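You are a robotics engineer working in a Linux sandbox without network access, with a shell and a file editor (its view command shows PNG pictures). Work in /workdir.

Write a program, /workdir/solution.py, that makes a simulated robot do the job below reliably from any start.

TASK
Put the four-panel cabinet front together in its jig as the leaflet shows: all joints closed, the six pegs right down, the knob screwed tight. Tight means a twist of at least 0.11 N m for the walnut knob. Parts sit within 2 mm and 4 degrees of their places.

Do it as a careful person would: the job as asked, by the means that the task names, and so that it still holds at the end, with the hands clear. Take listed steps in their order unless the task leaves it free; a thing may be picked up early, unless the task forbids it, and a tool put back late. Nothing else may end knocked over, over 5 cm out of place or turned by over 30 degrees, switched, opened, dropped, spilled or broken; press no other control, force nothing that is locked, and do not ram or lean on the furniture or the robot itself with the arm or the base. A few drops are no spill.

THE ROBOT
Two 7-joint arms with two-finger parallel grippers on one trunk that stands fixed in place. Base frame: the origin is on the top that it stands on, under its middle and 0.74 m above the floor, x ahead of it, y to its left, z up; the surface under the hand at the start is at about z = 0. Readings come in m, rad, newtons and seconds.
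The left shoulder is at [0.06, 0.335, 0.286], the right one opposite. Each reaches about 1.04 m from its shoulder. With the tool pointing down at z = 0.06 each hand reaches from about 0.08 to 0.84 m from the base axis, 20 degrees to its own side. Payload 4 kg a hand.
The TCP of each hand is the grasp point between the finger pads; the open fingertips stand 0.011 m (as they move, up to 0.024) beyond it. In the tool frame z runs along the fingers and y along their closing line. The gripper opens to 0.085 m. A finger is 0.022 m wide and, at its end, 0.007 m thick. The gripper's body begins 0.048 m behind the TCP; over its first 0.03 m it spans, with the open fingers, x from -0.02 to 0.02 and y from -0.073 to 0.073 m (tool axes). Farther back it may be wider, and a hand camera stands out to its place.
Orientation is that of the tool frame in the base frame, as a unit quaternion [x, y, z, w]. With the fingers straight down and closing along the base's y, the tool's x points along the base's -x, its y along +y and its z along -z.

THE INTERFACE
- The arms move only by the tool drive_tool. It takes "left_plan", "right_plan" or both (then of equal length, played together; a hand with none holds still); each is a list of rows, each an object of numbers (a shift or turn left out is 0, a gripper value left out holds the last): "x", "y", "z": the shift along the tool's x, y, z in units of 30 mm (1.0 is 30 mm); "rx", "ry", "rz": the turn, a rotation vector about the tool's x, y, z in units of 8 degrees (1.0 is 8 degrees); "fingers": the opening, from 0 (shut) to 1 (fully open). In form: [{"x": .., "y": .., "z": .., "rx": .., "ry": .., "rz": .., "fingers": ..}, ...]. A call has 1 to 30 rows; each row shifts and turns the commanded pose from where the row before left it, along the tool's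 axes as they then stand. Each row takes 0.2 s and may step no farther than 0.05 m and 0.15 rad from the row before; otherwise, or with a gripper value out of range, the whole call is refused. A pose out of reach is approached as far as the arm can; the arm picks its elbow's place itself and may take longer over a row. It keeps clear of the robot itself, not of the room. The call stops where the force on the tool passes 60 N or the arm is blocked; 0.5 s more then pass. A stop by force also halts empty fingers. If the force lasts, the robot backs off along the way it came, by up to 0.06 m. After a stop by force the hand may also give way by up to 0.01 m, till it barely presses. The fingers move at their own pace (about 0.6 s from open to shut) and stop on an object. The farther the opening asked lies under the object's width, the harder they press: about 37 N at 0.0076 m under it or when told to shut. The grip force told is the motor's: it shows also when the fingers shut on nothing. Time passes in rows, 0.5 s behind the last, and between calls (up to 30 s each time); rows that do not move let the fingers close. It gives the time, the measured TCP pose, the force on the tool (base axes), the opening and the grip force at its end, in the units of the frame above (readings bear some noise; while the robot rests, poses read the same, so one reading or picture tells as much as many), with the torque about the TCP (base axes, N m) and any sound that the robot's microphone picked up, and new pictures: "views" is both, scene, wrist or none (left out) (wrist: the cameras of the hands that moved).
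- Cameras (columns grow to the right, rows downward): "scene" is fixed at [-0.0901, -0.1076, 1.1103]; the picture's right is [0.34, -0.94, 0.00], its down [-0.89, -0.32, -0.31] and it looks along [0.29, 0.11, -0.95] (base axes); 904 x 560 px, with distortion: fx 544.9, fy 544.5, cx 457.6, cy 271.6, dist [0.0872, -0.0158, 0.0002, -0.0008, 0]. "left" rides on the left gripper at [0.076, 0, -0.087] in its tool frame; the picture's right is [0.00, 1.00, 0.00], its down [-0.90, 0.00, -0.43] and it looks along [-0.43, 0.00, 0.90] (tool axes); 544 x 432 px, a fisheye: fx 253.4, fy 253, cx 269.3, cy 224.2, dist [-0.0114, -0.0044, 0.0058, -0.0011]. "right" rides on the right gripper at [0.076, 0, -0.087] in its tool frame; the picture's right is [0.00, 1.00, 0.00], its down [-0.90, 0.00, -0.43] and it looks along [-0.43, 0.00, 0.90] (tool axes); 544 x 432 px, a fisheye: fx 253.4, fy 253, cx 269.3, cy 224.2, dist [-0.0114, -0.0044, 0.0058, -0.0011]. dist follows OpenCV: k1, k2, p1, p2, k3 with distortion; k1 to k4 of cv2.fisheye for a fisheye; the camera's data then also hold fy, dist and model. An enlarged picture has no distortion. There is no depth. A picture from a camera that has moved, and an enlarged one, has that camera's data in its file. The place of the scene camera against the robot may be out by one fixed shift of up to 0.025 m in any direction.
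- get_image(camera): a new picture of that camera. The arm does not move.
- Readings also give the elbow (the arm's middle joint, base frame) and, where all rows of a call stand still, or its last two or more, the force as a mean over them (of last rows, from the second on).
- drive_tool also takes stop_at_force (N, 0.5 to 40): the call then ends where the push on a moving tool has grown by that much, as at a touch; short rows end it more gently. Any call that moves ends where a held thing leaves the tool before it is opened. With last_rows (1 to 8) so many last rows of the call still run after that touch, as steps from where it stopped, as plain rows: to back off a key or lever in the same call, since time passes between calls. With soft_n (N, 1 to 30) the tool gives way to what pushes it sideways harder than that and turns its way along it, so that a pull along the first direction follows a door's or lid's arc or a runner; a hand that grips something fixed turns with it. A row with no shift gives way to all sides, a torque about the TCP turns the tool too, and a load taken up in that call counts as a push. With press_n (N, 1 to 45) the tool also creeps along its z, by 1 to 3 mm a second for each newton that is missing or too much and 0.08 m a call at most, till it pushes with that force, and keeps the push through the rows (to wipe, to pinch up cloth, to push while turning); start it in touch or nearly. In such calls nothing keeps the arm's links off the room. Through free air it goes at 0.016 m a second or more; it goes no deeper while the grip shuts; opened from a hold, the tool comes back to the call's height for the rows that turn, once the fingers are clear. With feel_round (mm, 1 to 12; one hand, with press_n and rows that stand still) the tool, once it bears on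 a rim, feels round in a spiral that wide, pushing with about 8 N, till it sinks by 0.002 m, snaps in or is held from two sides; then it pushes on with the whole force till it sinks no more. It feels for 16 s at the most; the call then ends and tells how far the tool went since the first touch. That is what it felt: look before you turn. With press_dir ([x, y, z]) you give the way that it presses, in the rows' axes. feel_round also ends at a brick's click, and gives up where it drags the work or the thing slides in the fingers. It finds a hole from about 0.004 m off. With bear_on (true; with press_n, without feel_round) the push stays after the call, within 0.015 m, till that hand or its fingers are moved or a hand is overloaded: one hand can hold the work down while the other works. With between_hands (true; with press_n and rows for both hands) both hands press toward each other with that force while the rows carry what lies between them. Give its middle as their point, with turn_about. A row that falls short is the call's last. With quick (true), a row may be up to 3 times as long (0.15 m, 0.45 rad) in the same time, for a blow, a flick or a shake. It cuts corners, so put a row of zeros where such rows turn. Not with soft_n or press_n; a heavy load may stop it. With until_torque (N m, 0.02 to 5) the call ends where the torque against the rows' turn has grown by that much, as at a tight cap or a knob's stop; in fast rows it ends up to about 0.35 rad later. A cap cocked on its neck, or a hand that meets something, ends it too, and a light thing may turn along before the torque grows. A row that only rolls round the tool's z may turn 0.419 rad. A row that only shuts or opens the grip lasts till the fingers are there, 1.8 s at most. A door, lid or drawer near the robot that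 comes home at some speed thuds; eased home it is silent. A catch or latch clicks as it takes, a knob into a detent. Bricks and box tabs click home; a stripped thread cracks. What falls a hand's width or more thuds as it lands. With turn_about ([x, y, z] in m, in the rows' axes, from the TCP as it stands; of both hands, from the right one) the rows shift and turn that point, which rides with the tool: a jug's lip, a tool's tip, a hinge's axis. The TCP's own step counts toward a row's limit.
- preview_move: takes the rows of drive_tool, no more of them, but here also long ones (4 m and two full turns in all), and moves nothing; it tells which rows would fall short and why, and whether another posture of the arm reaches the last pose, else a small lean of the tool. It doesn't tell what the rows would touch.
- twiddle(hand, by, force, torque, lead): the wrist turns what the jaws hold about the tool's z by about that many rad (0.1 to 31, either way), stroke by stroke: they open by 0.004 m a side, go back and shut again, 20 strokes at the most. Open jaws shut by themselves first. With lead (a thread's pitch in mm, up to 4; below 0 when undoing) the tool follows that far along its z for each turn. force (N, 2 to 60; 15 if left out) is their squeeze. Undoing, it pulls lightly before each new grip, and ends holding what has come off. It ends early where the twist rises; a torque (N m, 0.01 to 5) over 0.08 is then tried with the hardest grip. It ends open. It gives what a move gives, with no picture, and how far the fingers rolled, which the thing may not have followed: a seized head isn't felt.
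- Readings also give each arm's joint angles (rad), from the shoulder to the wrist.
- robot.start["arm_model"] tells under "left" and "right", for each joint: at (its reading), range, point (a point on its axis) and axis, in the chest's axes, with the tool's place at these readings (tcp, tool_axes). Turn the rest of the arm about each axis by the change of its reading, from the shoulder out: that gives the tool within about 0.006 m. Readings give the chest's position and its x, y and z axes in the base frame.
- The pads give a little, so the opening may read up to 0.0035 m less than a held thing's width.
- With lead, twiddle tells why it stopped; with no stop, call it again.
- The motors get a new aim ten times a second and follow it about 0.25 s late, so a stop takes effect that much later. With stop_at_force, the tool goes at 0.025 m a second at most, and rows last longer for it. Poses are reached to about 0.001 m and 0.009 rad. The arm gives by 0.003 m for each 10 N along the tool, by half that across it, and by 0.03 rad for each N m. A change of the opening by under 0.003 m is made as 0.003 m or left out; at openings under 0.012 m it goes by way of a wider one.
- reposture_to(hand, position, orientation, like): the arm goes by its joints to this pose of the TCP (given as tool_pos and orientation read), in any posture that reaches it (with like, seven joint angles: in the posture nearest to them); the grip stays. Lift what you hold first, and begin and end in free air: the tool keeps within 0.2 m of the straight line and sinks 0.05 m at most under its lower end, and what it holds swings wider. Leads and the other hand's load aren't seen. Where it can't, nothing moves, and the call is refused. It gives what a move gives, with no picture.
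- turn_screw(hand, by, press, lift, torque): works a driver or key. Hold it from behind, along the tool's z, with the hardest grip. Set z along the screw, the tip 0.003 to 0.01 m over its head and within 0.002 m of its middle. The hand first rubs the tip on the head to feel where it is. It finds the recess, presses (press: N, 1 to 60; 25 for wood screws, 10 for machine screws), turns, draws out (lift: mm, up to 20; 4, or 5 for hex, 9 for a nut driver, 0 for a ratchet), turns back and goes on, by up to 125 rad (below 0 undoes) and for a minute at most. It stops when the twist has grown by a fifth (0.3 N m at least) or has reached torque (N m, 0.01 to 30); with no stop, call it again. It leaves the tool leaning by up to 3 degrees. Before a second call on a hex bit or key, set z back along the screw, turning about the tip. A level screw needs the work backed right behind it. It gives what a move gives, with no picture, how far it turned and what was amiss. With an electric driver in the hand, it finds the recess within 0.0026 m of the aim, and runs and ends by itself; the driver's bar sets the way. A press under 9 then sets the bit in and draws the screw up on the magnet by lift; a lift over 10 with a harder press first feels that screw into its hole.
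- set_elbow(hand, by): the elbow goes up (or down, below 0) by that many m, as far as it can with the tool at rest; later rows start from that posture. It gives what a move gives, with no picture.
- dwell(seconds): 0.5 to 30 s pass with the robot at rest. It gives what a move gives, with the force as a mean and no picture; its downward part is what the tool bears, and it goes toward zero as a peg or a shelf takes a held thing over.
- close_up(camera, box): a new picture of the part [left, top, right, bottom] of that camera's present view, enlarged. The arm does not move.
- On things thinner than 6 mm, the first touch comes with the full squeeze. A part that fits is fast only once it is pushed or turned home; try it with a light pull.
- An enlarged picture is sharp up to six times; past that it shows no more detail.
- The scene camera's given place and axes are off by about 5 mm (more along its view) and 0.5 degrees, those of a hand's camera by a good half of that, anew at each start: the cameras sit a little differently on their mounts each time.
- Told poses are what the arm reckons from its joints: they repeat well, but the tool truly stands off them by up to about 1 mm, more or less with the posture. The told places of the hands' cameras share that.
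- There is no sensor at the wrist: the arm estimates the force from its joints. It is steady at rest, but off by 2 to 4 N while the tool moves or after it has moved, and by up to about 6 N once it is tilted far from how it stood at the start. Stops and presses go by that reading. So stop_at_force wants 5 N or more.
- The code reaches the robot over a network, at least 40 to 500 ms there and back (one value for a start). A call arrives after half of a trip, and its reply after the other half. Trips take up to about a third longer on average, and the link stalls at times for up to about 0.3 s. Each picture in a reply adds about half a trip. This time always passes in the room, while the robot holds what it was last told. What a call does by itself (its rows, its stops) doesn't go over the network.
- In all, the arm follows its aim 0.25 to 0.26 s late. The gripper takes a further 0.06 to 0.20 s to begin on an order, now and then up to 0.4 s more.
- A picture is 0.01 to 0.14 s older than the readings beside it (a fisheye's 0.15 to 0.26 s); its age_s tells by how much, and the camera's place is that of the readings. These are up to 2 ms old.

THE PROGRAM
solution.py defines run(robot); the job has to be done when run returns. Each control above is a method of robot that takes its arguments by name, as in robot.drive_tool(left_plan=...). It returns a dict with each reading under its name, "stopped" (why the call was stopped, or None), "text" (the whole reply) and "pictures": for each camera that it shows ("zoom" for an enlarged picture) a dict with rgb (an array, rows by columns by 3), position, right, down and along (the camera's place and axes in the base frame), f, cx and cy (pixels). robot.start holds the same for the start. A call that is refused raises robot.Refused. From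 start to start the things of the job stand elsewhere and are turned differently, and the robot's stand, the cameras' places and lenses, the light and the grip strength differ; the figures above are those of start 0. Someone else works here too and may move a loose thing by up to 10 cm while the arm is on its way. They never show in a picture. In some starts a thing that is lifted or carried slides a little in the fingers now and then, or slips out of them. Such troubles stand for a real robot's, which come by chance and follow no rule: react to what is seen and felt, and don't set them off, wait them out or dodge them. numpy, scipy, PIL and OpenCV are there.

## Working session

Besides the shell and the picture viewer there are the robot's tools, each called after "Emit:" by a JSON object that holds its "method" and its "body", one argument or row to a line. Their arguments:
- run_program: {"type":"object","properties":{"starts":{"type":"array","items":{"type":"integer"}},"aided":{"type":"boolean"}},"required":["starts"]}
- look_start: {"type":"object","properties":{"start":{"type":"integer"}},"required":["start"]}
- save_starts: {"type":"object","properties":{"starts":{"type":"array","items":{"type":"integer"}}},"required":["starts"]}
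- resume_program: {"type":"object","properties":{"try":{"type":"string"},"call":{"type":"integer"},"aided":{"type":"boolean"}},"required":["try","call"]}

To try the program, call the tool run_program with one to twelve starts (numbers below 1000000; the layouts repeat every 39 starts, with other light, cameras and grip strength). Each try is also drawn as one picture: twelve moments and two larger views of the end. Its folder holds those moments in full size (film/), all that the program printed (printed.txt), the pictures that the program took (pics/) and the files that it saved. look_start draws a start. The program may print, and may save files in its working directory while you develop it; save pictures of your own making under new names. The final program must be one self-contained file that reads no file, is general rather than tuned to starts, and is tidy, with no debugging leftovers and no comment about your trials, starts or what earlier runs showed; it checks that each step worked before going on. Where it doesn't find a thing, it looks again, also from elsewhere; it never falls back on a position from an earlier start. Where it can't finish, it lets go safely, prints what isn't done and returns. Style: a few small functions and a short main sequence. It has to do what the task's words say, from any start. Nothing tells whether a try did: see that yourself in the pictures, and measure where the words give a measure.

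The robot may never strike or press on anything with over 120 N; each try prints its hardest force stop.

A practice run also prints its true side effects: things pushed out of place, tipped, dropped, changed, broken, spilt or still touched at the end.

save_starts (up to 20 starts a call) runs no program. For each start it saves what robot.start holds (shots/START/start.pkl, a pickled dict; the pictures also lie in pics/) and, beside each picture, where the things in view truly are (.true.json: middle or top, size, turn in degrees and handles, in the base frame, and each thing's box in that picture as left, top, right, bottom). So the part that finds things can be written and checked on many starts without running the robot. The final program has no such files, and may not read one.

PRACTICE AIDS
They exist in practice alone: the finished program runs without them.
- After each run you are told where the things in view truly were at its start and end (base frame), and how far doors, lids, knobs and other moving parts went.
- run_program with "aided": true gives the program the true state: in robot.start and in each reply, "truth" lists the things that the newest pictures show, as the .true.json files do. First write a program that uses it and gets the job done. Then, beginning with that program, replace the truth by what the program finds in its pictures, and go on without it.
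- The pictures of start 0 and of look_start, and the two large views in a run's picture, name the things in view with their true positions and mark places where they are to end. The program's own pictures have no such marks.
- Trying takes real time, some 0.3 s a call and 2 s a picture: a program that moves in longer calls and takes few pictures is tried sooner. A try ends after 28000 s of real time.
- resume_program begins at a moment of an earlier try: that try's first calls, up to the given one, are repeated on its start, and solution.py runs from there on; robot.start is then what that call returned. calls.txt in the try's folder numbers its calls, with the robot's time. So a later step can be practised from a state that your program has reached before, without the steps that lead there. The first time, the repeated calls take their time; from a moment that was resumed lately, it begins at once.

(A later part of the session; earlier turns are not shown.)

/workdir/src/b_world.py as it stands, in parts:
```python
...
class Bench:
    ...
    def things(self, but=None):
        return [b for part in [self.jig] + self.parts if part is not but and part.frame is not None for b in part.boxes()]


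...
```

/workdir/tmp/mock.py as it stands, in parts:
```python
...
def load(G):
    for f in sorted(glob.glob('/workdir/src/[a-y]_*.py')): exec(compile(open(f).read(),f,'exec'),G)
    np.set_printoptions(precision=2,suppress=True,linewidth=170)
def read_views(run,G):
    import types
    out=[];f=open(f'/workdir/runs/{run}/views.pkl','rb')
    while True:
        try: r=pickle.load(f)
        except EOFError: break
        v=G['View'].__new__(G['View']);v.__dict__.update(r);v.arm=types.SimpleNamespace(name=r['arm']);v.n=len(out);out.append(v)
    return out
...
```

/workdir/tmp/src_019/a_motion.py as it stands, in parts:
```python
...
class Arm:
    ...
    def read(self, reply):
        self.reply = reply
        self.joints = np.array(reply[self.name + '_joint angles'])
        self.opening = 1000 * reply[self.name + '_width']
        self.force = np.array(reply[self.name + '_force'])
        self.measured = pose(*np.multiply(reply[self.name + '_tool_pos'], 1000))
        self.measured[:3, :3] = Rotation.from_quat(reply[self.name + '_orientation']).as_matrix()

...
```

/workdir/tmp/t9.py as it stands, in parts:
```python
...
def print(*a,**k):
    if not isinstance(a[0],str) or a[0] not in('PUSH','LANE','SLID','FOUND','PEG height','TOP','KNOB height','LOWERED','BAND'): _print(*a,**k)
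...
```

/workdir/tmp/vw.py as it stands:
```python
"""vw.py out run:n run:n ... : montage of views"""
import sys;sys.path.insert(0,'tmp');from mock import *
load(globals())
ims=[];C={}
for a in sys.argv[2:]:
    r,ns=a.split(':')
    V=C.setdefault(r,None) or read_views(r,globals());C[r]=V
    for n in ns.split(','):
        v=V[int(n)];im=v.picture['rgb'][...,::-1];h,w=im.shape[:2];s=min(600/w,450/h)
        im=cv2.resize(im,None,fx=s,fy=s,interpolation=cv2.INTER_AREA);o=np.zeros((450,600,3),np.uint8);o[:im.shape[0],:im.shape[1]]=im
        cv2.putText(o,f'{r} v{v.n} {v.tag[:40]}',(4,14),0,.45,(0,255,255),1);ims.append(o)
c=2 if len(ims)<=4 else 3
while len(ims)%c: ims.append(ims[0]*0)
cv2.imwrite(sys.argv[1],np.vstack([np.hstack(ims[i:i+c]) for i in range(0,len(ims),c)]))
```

View /workdir/runs/020_start206/film.png

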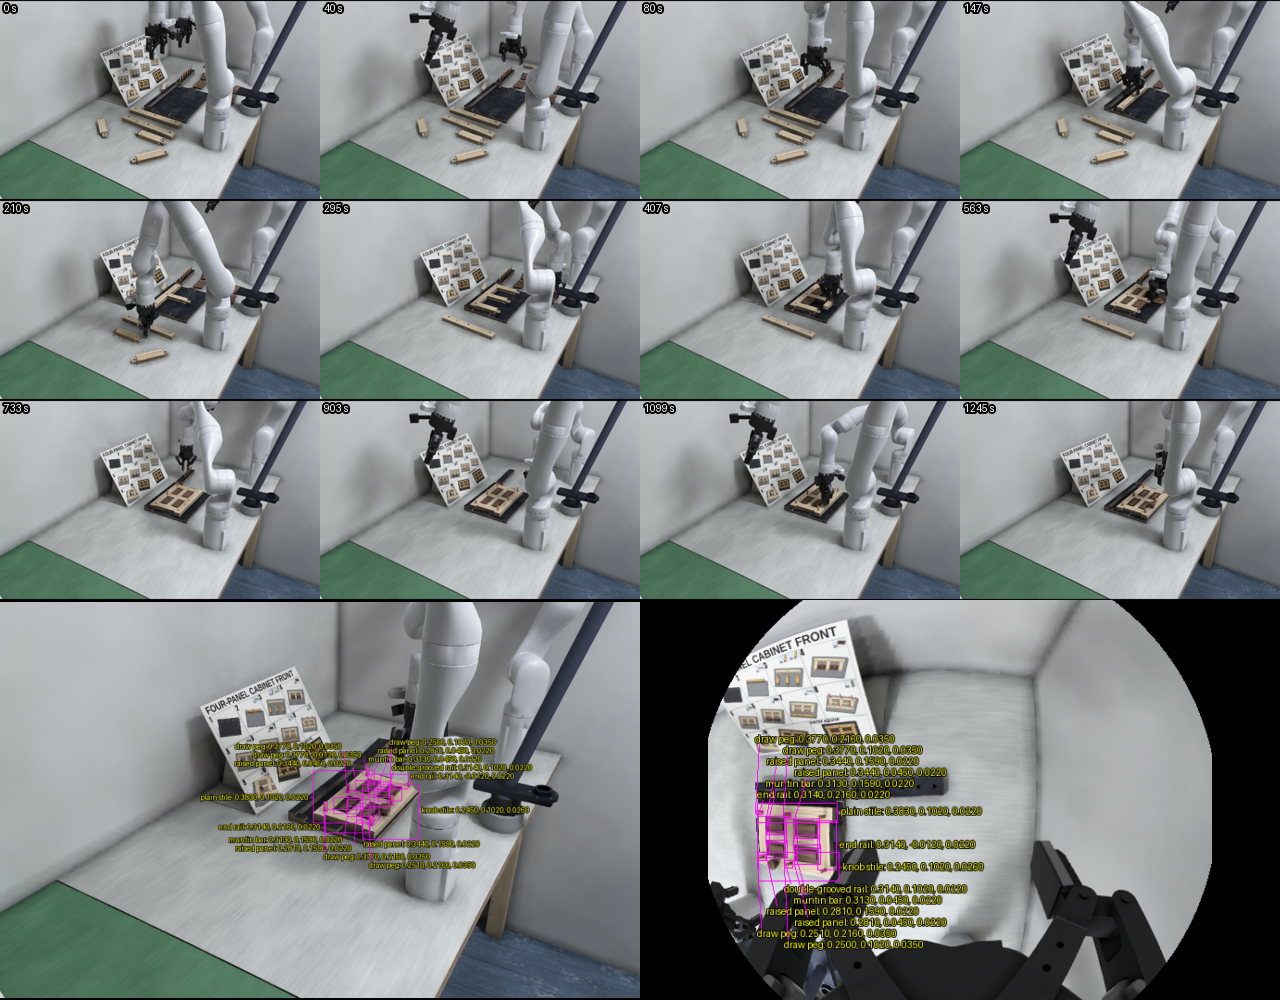

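```bash
cd /workdir; cat > tmp/t42.py <<'E'
import sys;sys.path.insert(0,'tmp');from mock import *
load(globals())
for r in sorted(glob.glob('runs/0[12]*_start*')):
    if r[5:8] not in('014','016','018','019','020'): continue
    if 'STEP screw_knob' not in open(r+'/printed.txt').read(): continue
    V=read_views(r[5:],globals());o=[]
    for v in V:
        if v.tag.startswith(('look/press_down/screw','look/screw_knob','look/short_of_home')) and sum(p[3] for p in v.parts)>=11:
            o+=[(v.tag[5:7],*[int(round(t['centre'][0]*1000)) for t in things(v) if 'stile' in t['name']])]
    print(r[5:],o)
E
timeout 550 python3 tmp/t42.py; python3 tmp/vw.py tmp/a.jpg 020_start246:$(grep -A8 'DROPPED ON PURPOSE muntin' runs/020_start246/printed.txt | grep -m1 -oP 'VIEW \K\d+') 020_start226:$(grep -A12 'DROPPED ON PURPOSE muntin' runs/020_start226/printed.txt | grep -m2 -oP 'VIEW \K\d+' | paste -sd,) 020_start221:$(grep -A22 'DROPPED ON PURPOSE knob' runs/020_start221/printed.txt | grep -m3 -oP 'VIEW \K\d+' | paste -sd,)
```

```text
014_start1 [('sc', 422, 283), ('sc', 422, 281), ('sc', 421, 282), ('pr', 421, 282), ('sh', 422, 285)]
014_start13 [('sc', 422, 283), ('sc', 422, 283), ('sc', 422, 283), ('pr', 422, 283), ('sh', 422, 285)]
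014_start23 [('sc', 422, 284), ('sc', 422, 283), ('sc', 422, 283), ('pr', 422, 283), ('sh', 422, 285)]
014_start24 [('sc', 422, 284), ('sc', 422, 284), ('sc', 422, 284), ('pr', 422, 284), ('sh', 422, 285)]
014_start3 [('sc', 422, 282), ('sc', 421, 281), ('sc', 421, 282), ('pr', 421, 282), ('sh', 422, 284)]
014_start57 [('sc', 422, 284), ('sc', 422, 284), ('sc', 422, 283), ('pr', 422, 283), ('sh', 422, 285)]
014_start6 [('sc', 422, 284), ('sc', 422, 282), ('sc', 421, 282), ('pr', 421, 282), ('sh', 422, 285)]
014_start75 [('sc', 422, 282), ('sc', 422, 283), ('sc', 421, 282), ('pr', 421, 282), ('sh', 422, 285)]
016_start43 [('sc', 422, 284), ('sc', 422, 282), ('sc', 422, 283), ('pr', 422, 283), ('sh', 422, 285)]
016_start85 []
016_start88 []
018_start112 [('sc', 422, 283), ('sc', 421, 282), ('sc', 421, 282), ('pr', 421, 282), ('sh', 422, 285)]
018_start2 [('sc', 422, 283), ('sc', 422, 282), ('sc', 421, 282), ('pr', 421, 282), ('sh', 422, 285)]
019_start146 [('sc', 422, 283), ('sc', 422, 283), ('sc', 422, 283), ('pr', 422, 283), ('sh', 422, 285)]
019_start49 [('sc', 422, 283), ('sc', 422, 283), ('sc', 422, 284), ('pr', 422, 284), ('sh', 422, 285)]
019_start71 [('sc', 422, 284), ('pr', 422, 284)]
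020_start201 [('sc', 422, 283), ('sc', 421, 282), ('sc', 421, 282), ('pr', 421, 282), ('sh', 422, 285)]
020_start206 [('sc', 422, 283), ('sc', 422, 283), ('sc', 421, 282), ('pr', 421, 282)]
020_start211 [('sc', 422, 283), ('sc', 421, 282), ('sc', 420, 281), ('pr', 420, 281), ('sh', 422, 285)]
020_start216 [('sc', 422, 283), ('sc', 421, 281), ('sc', 418, 279), ('pr', 418, 279)]
020_start221 []
020_start231 [('sh', 422, 285), ('sc', 422, 284), ('sc', 422, 283), ('sc', 422, 283), ('pr', 422, 283), ('sh', 422, 285)]
020_start241 [('sc', 422, 283), ('sc', 422, 283), ('sc', 422, 283), ('pr', 422, 283), ('sh', 422, 285)]
020_start251 [('sc', 422, 283), ('sc', 422, 282), ('sc', 422, 283), ('pr', 422, 283), ('sh', 422, 285)]
```

View /workdir/tmp/a.jpg

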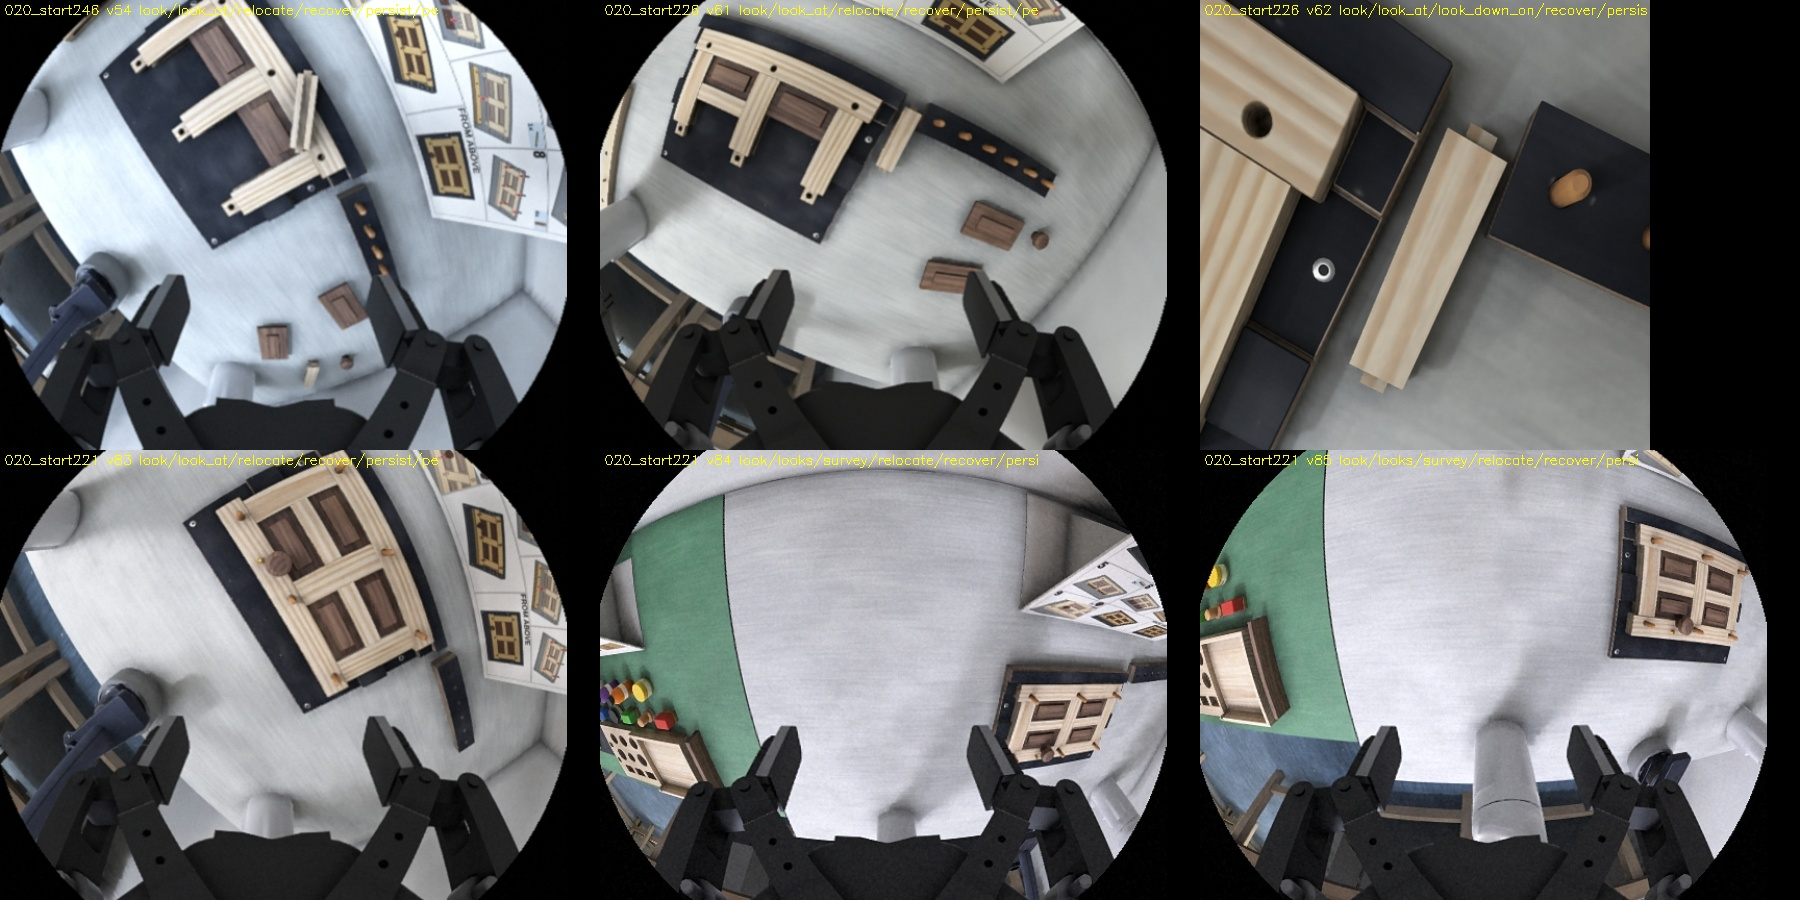

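```bash
cd /workdir; wc -l src/*.py; cat mk.sh; cat src/a_motion.py src/b_world.py
```

```text
  262 src/a_motion.py
  189 src/b_world.py
  113 src/c_view.py
  160 src/d_find.py
  196 src/e_measure.py
  273 src/f_handle.py
  155 src/f_recover.py
  149 src/g_assemble.py
   98 src/h_fasten.py
   71 src/z_main.py
 1666 total
#!/bin/bash
# mk.sh [dev files...]; with none, the final program
cd /workdir
if [ $# = 0 ]; then cat src/*.py | grep -v '  # dev$' > solution.py; else cat src/*.py "$@" > solution.py; fi
python3 -m py_compile solution.py && wc -l solution.py; date
"""Puts the four-panel cabinet front together in its jig.

Lengths are in millimetres, turns of poses in degrees, joint angles in radians, poses are 4 x 4 matrices.
A part's frame lies on its underside, with x along it and y towards its grooved side.
The jig's frame lies on the bench amid its four screws, with x towards the fence.
"""
import contextlib
import functools
import itertools
from dataclasses import dataclass, field

import cv2
import numpy as np
from numpy.linalg import inv, norm
from scipy.optimize import least_squares
from scipy.spatial.transform import Rotation


class Trouble(Exception):
    """A step could not be done, or did not come out right."""


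class NoWay(Trouble):
    """An arm has no clear way to a pose that it could work in."""


class Lost(Trouble):
    """A part is not where it was thought to be."""

    def __init__(self, part, sign):
        super().__init__(f'the {part.name or part.kind} {sign}')
        self.part = part


# ---------------------------------------------------------------- geometry

def pose(x=0., y=0., z=0., yaw=0., tilt=0.):
    """A frame at x, y, z, turned about the vertical and then tilted about its own y axis."""
    a, b = np.radians([yaw, tilt])
    ca, sa, cb, sb = np.cos(a), np.sin(a), np.cos(b), np.sin(b)
    return np.array([[ca * cb, -sa, ca * sb, x], [sa * cb, ca, sa * sb, y], [-sb, 0, cb, z], [0, 0, 0, 1]])


def rigid(shift, turn):
    """A pose from a shift and a rotation vector."""
    frame = pose(*shift)
    frame[:3, :3] = cv2.Rodrigues(np.array(turn, float))[0]
    return frame


def between(a, b):
    """The shift and the rotation vector that lead from pose a to pose b, in a's axes."""
    return (b[:3, 3] - a[:3, 3]) @ a[:3, :3], cv2.Rodrigues(a[:3, :3].T @ b[:3, :3])[0].ravel()


def carry(frame, points):
    """Points given in a frame, as seen from outside it."""
    return np.asarray(points, float) @ frame[:3, :3].T + frame[:3, 3]


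def yaw_of(frame):
    return np.degrees(np.arctan2(-frame[0, 1], frame[1, 1]))


def wrapped(angle, period=360.):
    return (angle + period / 2) % period - period / 2


def straight(start, *stations, step=40.):
    """Poses, one for each row of a move, along straight lines from start through the stations."""
    poses = []
    for a, b in zip((start,) + stations, stations):
        shift, turn = between(a, b)
        count = int(max(norm(shift) / step, norm(turn) / 0.13)) + 1
        poses += [a @ rigid(shift * i / count, turn * i / count) for i in range(1, count + 1)]
    return poses


def box(frame, x, y, z):
    """A box as (middle frame, half sizes), from its spans in a frame."""
    spans = np.array([x, y, z], float)
    return frame @ pose(*spans.mean(1)), np.ptp(spans, axis=1) / 2


def box_gaps(balls, boxes):
    """The gap between each ball (x, y, z, radius) and the box nearest to it."""
    frames, halves = (np.array(column) for column in zip(*boxes))
    local = np.abs((balls[None, :, :3] - frames[:, None, :3, 3]) @ frames[:, :3, :3])
    return norm(np.maximum(local - halves[:, None], 0), axis=2).min(0) - balls[:, 3]


def ball_gap(a, b):
    """The least gap between two sets of balls."""
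    a, b = a[..., :, None, :], b[..., None, :, :]
    return (norm(a[..., :3] - b[..., :3], axis=-1) - a[..., 3] - b[..., 3]).min()


# ---------------------------------------------------------------- one arm

def finger_reach(opening):
    """How far the fingertips stand beyond the TCP; the fingers swing on links of 57 mm."""
    return np.sqrt(57 ** 2 - ((opening - 13) / 2) ** 2) - 33


def hand_balls(opening):
    """Balls that cover fingers, gripper, cameras and wrist, in the tool frame."""
    tip, y = finger_reach(opening), opening / 2
    finger = [(x * (11 - r), y + r, tip - back, r) for x in (-1, 0, 1) for back, r in ((4, 4), (12, 5.5), (20, 6))]
    finger += [(0, y + 7, tip - 36, 12), (0, y + 10, tip - 52, 17), (0, 30 + y / 2, -63, 23)]
    palm = [(0, 0, -72, 28), (78, 0, -105, 28), (52, -25, -168, 32), (52, 25, -168, 32)]
    wrist = [(0, 0, -back, 43) for back in (110, 160, 210, 260)]
    return np.array(finger + [(x, -y, z, r) for x, y, z, r in finger] + palm + wrist, float)


class Arm:
    """One arm's kinematics, its commanded pose and its latest readings."""

    MARGINS = np.array([.15, .15, .15, .115, .15, .13, .15])
    LINK_BALLS = [(1, 0, 60), (1, 80, 52), (2, 170, 48), (2, 260, 48), (2, 340, 50), (3, 420, 60),
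                  (3, 500, 48), (4, 580, 44), (4, 660, 44), (5, 735, 52)]

    def __init__(self, robot, name):
        self.robot, self.name, self.side = robot, name, 1 if name == 'left' else -1
        model = robot.start['arm_model'][name]
        chest = pose(*np.multiply(robot.start['chest position'], 1000))
        chest[:3, :3] = np.transpose(robot.start['chest axes'])
        tool = pose(*np.multiply(model['tcp'], 1000))
        tool[:3, :3] = Rotation.from_matrix(np.transpose(model['tool_axes'])).as_matrix()
        self.set_axes(model['axis'] @ chest[:3, :3].T, carry(chest, np.multiply(model['point'], 1000)))
        upright = self.frames(-np.array(model['at']))
        self.set_axes(*self.moved_axes(upright))
        self.tool_upright = upright[-1] @ chest @ tool
        self.limits = np.array(model['range']) + self.MARGINS[:, None] * [1, -1]
        self.shoulder = np.r_[self.points[0, :2], self.points[1, 2]]
        self.column = np.array([(*self.shoulder[:2], z, 48) for z in np.arange(0, 260, 30)])
        self.read(robot.start)
        self.aim, self.load, self.mount = self.measured, [], MOUNT
        self.jig, self.tint, self.mishaps = None, 0., []

    def set_axes(self, axes, points):
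        self.axes, self.points = axes / norm(axes, axis=1, keepdims=True), points
        self.twists = np.zeros((7, 4, 4))
        self.twists[:, :3, :3] = np.cross(np.eye(3), self.axes[:, None])
        self.twists[:, :3, 3] = np.cross(points, self.axes)

    def moved_axes(self, frames):
        turns = frames[:, :3, :3]
        return (turns @ self.axes[..., None])[..., 0], (turns @ self.points[..., None])[..., 0] + frames[:, :3, 3]

    def frames(self, joints):
        """How far each link has moved from where it is when the arm stands upright."""
        q = joints[:, None, None]
        steps = np.eye(4) + np.sin(q) * self.twists + (1 - np.cos(q)) * (self.twists @ self.twists)
        return np.array(list(itertools.accumulate(steps, np.matmul)))

    def tool(self, joints):
        return self.frames(joints)[-1] @ self.tool_upright

    def balls(self, joints, opening=85., load=()):
        """Balls round the links, then round the hand and a load."""
        frames = self.frames(joints)
        links = [(*carry(frames[i], self.shoulder + [0, 0, up]), r) for i, up, r in self.LINK_BALLS]
        hand = np.vstack([hand_balls(opening), *load])
        return np.vstack([links, np.c_[carry(frames[-1] @ self.tool_upright, hand[:, :3]), hand[:, 3]]])

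    def solve(self, joints, target):
        """The posture that the least joint motion leads to at the target, or None."""
        for _ in range(8):
            frames = self.frames(joints)
            tool = frames[-1] @ self.tool_upright
            shift, turn = between(tool, target)
            if norm(shift) < .5 and norm(turn) < .003:
                inside = np.all((self.limits[:, 0] < joints) & (joints < self.limits[:, 1]))
                return joints if inside else None
            axes, points = self.moved_axes(frames)
            jacobian = np.c_[np.cross(axes, tool[:3, 3] - points) / 1000, axes]
            error = np.r_[tool[:3, :3] @ shift / 1000, tool[:3, :3] @ turn]
            joints = joints + jacobian @ np.linalg.solve(jacobian.T @ jacobian + 1e-5 * np.eye(6), error)
        return None

    def follow(self, joints, poses):
        """The postures that drive_tool goes through along the poses, or None if it cannot."""
        path = [joints]
        for target in poses:
            path.append(self.solve(path[-1], target))
            if path[-1] is None or np.abs(path[-1] - path[-2]).max() > .45:
                return None
        return path

    def postures(self, target):
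        """Postures that reach the target, the one with the highest elbow first."""
        upper, fore, hand = np.diff([*self.points[[1, 3, 5], 2], self.tool_upright[2, 3]])
        line = carry(target, [0, 0, -hand]) - self.shoulder
        bend = (line @ line - upper ** 2 - fore ** 2) / (2 * upper * fore)
        if not np.cos(self.limits[3, 1]) < bend < .97:
            return
        bend, sense = np.arccos(bend), np.sign(self.axes[:, 2])
        for swivel in (0, .5, -.5, 1., -1.):
            x, y, z = fore * np.sin(bend) * np.cos(swivel), fore * np.sin(bend) * np.sin(swivel), upper + fore * np.cos(bend)
            out = np.sqrt(max(line[:2] @ line[:2] - y * y, 1))
            joints = np.array([np.arctan2(line[1], line[0]) - np.arctan2(y, out),
                               np.arctan2(out, line[2]) - np.arctan2(x, z), swivel, bend, 0, 0, 0])
            joints[[0, 2]] *= sense[[0, 2]]
            rest = self.frames(joints)[3, :3, :3].T @ target[:3, :3] @ self.tool_upright[:3, :3].T
            roll = wrapped(np.arctan2(rest[1, 2], rest[0, 2]), np.pi)
            rest = pose(yaw=-np.degrees(roll))[:3, :3] @ rest
            joints[4:] = roll * sense[4], np.arctan2(rest[0, 2], rest[2, 2]), np.arctan2(rest[1, 0], rest[1, 1]) * sense[6]
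            joints = self.solve(joints, target)
            if joints is not None:
                yield joints

    def read(self, reply):
        self.reply = reply
        self.joints = np.array(reply[self.name + '_joint angles'])
        self.opening = 1000 * reply[self.name + '_width']
        self.force = np.array(reply[self.name + '_force'])
        self.measured = pose(*np.multiply(reply[self.name + '_tool_pos'], 1000))
        self.measured[:3, :3] = Rotation.from_quat(reply[self.name + '_orientation']).as_matrix()

    def order(self, control, **arguments):
        """Gives the robot an order and takes in its readings. True if nothing stopped the arm."""
        try:
            self.read(getattr(self.robot, control)(**arguments))
        except self.robot.Refused as refusal:
            raise Trouble(f'the {self.name} arm refused an order: {refusal}')
        if self.reply['stopped']:
            self.aim = self.measured
        return not self.reply['stopped']

    def drive(self, poses, *openings, **options):
        """Plays the poses as rows, the first of them with the openings. True if nothing stopped the arm."""
        steps = [between(a, b) for a, b in zip([self.aim] + poses, poses)]
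        rows = [dict(zip(('x', 'y', 'z', 'rx', 'ry', 'rz'), np.r_[shift / 30, np.degrees(turn) / 8].tolist())) for shift, turn in steps]
        for row, opening in zip(rows, openings):
            row['fingers'] = float(np.clip(opening / 85, 0, 1))
        if not all(self.order('drive_tool', **{self.name + '_plan': rows[i:i + 30]}, **options) for i in range(0, len(rows), 30)):
            return False
        # Rows are steps, so errors of the aim add up; where the hand ends in free air, its reading corrects them.
        shift, turn = between(poses[-1], self.measured)
        share = 0 if options else 1 if norm(shift) > 1.5 or norm(turn) > .012 else .4
        self.aim = poses[-1] @ rigid(share * shift, share * turn)
        return True

    def set_fingers(self, opening):
        self.order('drive_tool', **{self.name + '_plan': [{'fingers': float(opening / 85)}]})

    def feel(self, *stations, force=12, step=5.):
        """Goes slowly through the stations; False if something pushed back harder than the force before the end."""
        return self.drive(straight(self.aim, *stations, step=step), stop_at_force=force)

    def reposture(self, joints, splits=2):
        """Goes by the joints into a posture, in halves if the robot finds no way at one go."""
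        target = self.tool(joints)
        try:
            arrived = self.order('reposture_to', hand=self.name, position=(target[:3, 3] / 1000).tolist(), like=joints.tolist(),
                                 orientation=Rotation.from_matrix(target[:3, :3]).as_quat().tolist())
        except Trouble:
            if not splits:
                raise
            return self.reposture((self.joints + joints) / 2, splits - 1) and self.reposture(joints, splits - 1)
        self.aim = self.measured
        return arrived


# ---------------------------------------------------------------- the things and the room

BOARD, PEG_FOOT = 12., 14.
SHAPES = {
    'stile': [((-138, 138), (-16, 16), (0, 20))],
    'rail': [((-53, 53), (-16, 16), (0, 20)), ((-73, 73), (-9, 9), (6, 14))],
    'muntin': [((-40.8, 40.8), (-11, 11), (0, 20)), ((-46.5, 46.5), (-5, 5), (6, 14))],
    'panel': [((-46.3, 46.3), (-26.25, 26.25), (6.3, 14)), ((-30.5, 30.5), (-11, 11), (0, 19))],
    'knob': [((-14, 14), (-14, 14), (0, 29.5))],
    'fallen knob': [((0, 14), (-14, 14), (0, 28)), ((-15, 0), (-8.5, 8.5), (0, 22))],
    'peg': [((-4, 4), (-4, 4), (0, 42))],
    'fallen peg': [((-21, 21), (-4, 4), (0, 6))],
    'rack': [((-104.5, 104.5), (-20, 20), (0, 24))],
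    'jig': [((-86.5, 147), (-157.5, 157.5), (0, BOARD)), ((126, 147), (-157.5, 157.5), (0, 29)),
            ((101, 126), (138.5, 157.5), (0, 22)), ((101, 126), (-157.5, -138.5), (0, 22)),
            ((6, 47.5), (130.4, 162), (0, 22)), ((6, 47.5), (-162, -130.4), (0, 22))],
}
SHAPES.update({'fallen ' + kind: [(x, np.subtract(z, 10), np.add(y, SHAPES[kind][0][1][1])) for x, y, z in SHAPES[kind]]
               for kind in ('stile', 'rail', 'muntin')})
HOLES = {'stile': [(-114, 5, 20), (0, 5, 20), (114, 5, 20)], 'rail': [(-64, 0, 14), (64, 0, 14)]}
ROUND = ('knob', 'peg')
TILTS = (0, 12, -12, 25, -25, 40, -40, 52, -52)
STUD = (-57, -3, 20)
MEETINGS = {90: (250, 0, 115), 180: (250, 0, 145)}
SCREWS = np.array([(x, y, 12.7) for x in (-76.4, 76.4) for y in (-146.8, 146.8)])
DOWN = pose(tilt=180)
OVERHEAD = [box(pose(), (-2000, 2000), (-2000, 2000), (0, 56))]


@dataclass(eq=False)
class Part:
    kind: str
    frame: np.ndarray = None
    name: str = ''
    seat: object = None  # the seat in whose lane it was set down
    fitted: bool = False
    doubts: int = 0  # how often it was missed since it was last in the fingers

    def boxes(self):
        stud = [box(self.frame @ pose(*STUD), (-3, 3), (-3, 3), (0, 8))] if self.name == 'knob stile' else []
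        return [box(self.frame, *spans) for spans in SHAPES[self.kind]] + stud

    def corners(self):
        spans = zip(np.min(SHAPES[self.kind], (0, 2)), np.max(SHAPES[self.kind], (0, 2)))
        return carry(self.frame, list(itertools.product(*spans)))


@dataclass
class Bench:
    """All that is known of the workplace."""
    robot: object
    arms: list
    jig: Part = None
    leaflet: np.ndarray = None
    parts: list = field(default_factory=list)

    def other(self, arm):
        return self.arms[arm is self.arms[0]]

    def named(self, name):
        return next(part for part in self.parts if name in (part.name, part.kind))

    def loose(self, *names):
        return [part for part in self.parts if not part.fitted and (part.name in names or part.kind in names)]

    def room(self):
        """Boxes for the bench top, the trunk, the walls and the leaflet's stand."""
        jig, far = self.jig.frame, 2000
        return [box(pose(), (-far, far), (-far, far), (-far, -1)), box(pose(), (-110, 46), (-46, 46), (0, 120)),
                box(pose(tilt=-15), (-200, 30), (-60, 60), (150, 1000)), box(jig, (-far, far), (-far, -598), (0, far)),
                box(jig, (425, far), (-far, far), (0, far)), box(self.leaflet, (-8, 335), (-214, 214), (-300, 0))]

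    def things(self, but=None):
        return [b for part in [self.jig] + self.parts if part is not but and part.frame is not None for b in part.boxes()]


# ---------------------------------------------------------------- moving through free air

def rest_pose(bench, arm):
    """High up at the arm's own side, out of the other arm's way."""
    y = 560 if arm.side > 0 else min(bench.jig.frame[1, 3] - 420, -320)
    return pose(380, y, 400, 180 + np.degrees(np.arctan2(y - arm.shoulder[1], 320)), 25) @ DOWN


def parked(bench, arm):
    return norm(between(arm.aim, rest_pose(bench, arm))[0]) < 30


def making_way(bench, arm):
    """Balls round an arm as it stands while the other one works, larger ones if its posture there is still open."""
    if parked(bench, arm):
        return arm.balls(arm.joints)
    return arm.balls(next(arm.postures(rest_pose(bench, arm)))) + [0, 0, 0, 40]


def clearances(bench, arm, path, opening, boxes, neighbour, load=()):
    """The room to spare, in all postures of a path, to the boxes, the other arm, the arm itself and the arms' columns."""
    balls = np.array([arm.balls(joints, opening, load) for joints in path])
    flat, hand = balls.reshape(-1, 4), balls[:, len(arm.LINK_BALLS):]
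    guarded = hand + [0, 0, 0, 18] * (hand[..., 3:] > 10)
    return np.array([np.min(box_gaps(flat, bench.room() + boxes) - flat[:, 3] / 4), ball_gap(flat, neighbour) - 20,
                     ball_gap(hand, balls[:, :4]) - 8, ball_gap(flat, bench.other(arm).column) - 8,
                     ball_gap(guarded, np.vstack([arm.column for arm in bench.arms])) - 8])


def joint_line(a, b):
    return list(np.linspace(a, b, int(np.abs(b - a).max() / .04) + 2))


def thinned(start, poses):
    """As few of the poses as rows of allowed length need."""
    kept = [start]
    for this, ahead in zip(poses, poses[1:]):
        shift, turn = between(kept[-1], ahead)
        if norm(shift) > 48 or norm(turn) > .145:
            kept.append(this)
    return kept[1:] + poses[-1:]


def ways(arm, start, goal):
    """Ways between two postures, each as the postures to go through, the most direct first."""
    yield [start, goal]
    yield [start, *(next(arm.postures(pose(z=90) @ arm.tool(q)), q) for q in (start, goal)), goal]
    for swing in np.random.default_rng(0).normal(size=(60, 7)) * np.linspace(.15, .6, 60)[:, None]:
        yield [start, np.clip((start + goal) / 2 + swing - [0, .2, 0, .1, 0, 0, 0], *arm.limits.T), goal]


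def workable(bench, arm, joints, work, opening, boxes, neighbour):
    """Whether the arm, from this posture, can go straight through the poses of the work."""
    path = arm.follow(joints, straight(arm.tool(joints), *work, step=15))
    return (path is not None and clearances(bench, arm, path[:1], 85, OVERHEAD, neighbour).min() > 0
            and clearances(bench, arm, path, opening, boxes, neighbour).min() > 0)


def reachable(bench, arm, target, work=(), opening=85., boxes=OVERHEAD):
    neighbour = making_way(bench, bench.other(arm))
    return any(workable(bench, arm, joints, work, opening, boxes, neighbour) for joints in arm.postures(target))


def move(bench, arm, target, work=(), opening=85., boxes=OVERHEAD):
    """Takes the hand to the target, into a posture from which the work can follow with that opening among the boxes."""
    other = bench.other(arm)
    neighbour, laden = (other.balls(other.joints, other.opening, load) for load in ((), other.load))
    width = arm.opening if arm.load else 85
    least = np.clip(clearances(bench, arm, [arm.joints], width, OVERHEAD, laden, arm.load) - 2, [-4, -15, -8, -8, -15], 0)

    def clear(path):
        return np.all(clearances(bench, arm, path, width, OVERHEAD, laden, arm.load) > least)

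    if np.abs(arm.aim - target).max() < 4 and norm(between(arm.aim, target)[1]) < .03 and workable(bench, arm, arm.joints, work, opening, boxes, neighbour):
        return
    for goal in arm.postures(target):
        if not workable(bench, arm, goal, work, opening, boxes, neighbour):
            continue
        for way in ways(arm, arm.joints, goal):
            line = [joints for a, b in zip(way, way[1:]) for joints in joint_line(a, b)[1:]]
            if not clear(line[::-2]):
                continue
            poses = thinned(arm.aim, [arm.tool(joints) for joints in line] + [target])
            path, fingers = arm.follow(arm.joints, poses), [] if arm.load else [85]
            if path and abs(path[-1][2] - goal[2]) < 1 and clear(path[1:]) and workable(bench, arm, path[-1], work, opening, boxes, neighbour):
                arrived = arm.drive(poses, *fingers)
            else:
                arrived = all(arm.reposture(joints) for joints in way[1:]) and arm.drive([target], *fingers)
            if not arrived:
                raise Trouble(f'the {arm.name} arm was stopped on its way: {arm.reply["stopped"]}')
            return
    raise NoWay(f'the {arm.name} arm has no clear way')


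def park(bench, arm):
    if not parked(bench, arm):
        move(bench, arm, rest_pose(bench, arm))


def travel(bench, arm, target, *demands):
    """Like move, with the other arm making way first."""
    park(bench, bench.other(arm))
    move(bench, arm, target, *demands)


def awkwardness(bench, arm, tool):
    """A measure of how ill a pose suits an arm: far off, with a twisted wrist, only after a change of arms, or failed before."""
    out = tool[:2, 3] - arm.shoulder[:2]
    twist = wrapped(yaw_of(tool) - 180 - np.degrees(np.arctan2(out[1], out[0])))
    failures = sum(np.all(np.abs(tool - failed) < [.1, .1, .1, 10]) for failed in arm.mishaps)
    return max(norm(out) - 450, 0) / 120 + (twist / 130) ** 2 + .7 * parked(bench, arm) + 100 * failures
```

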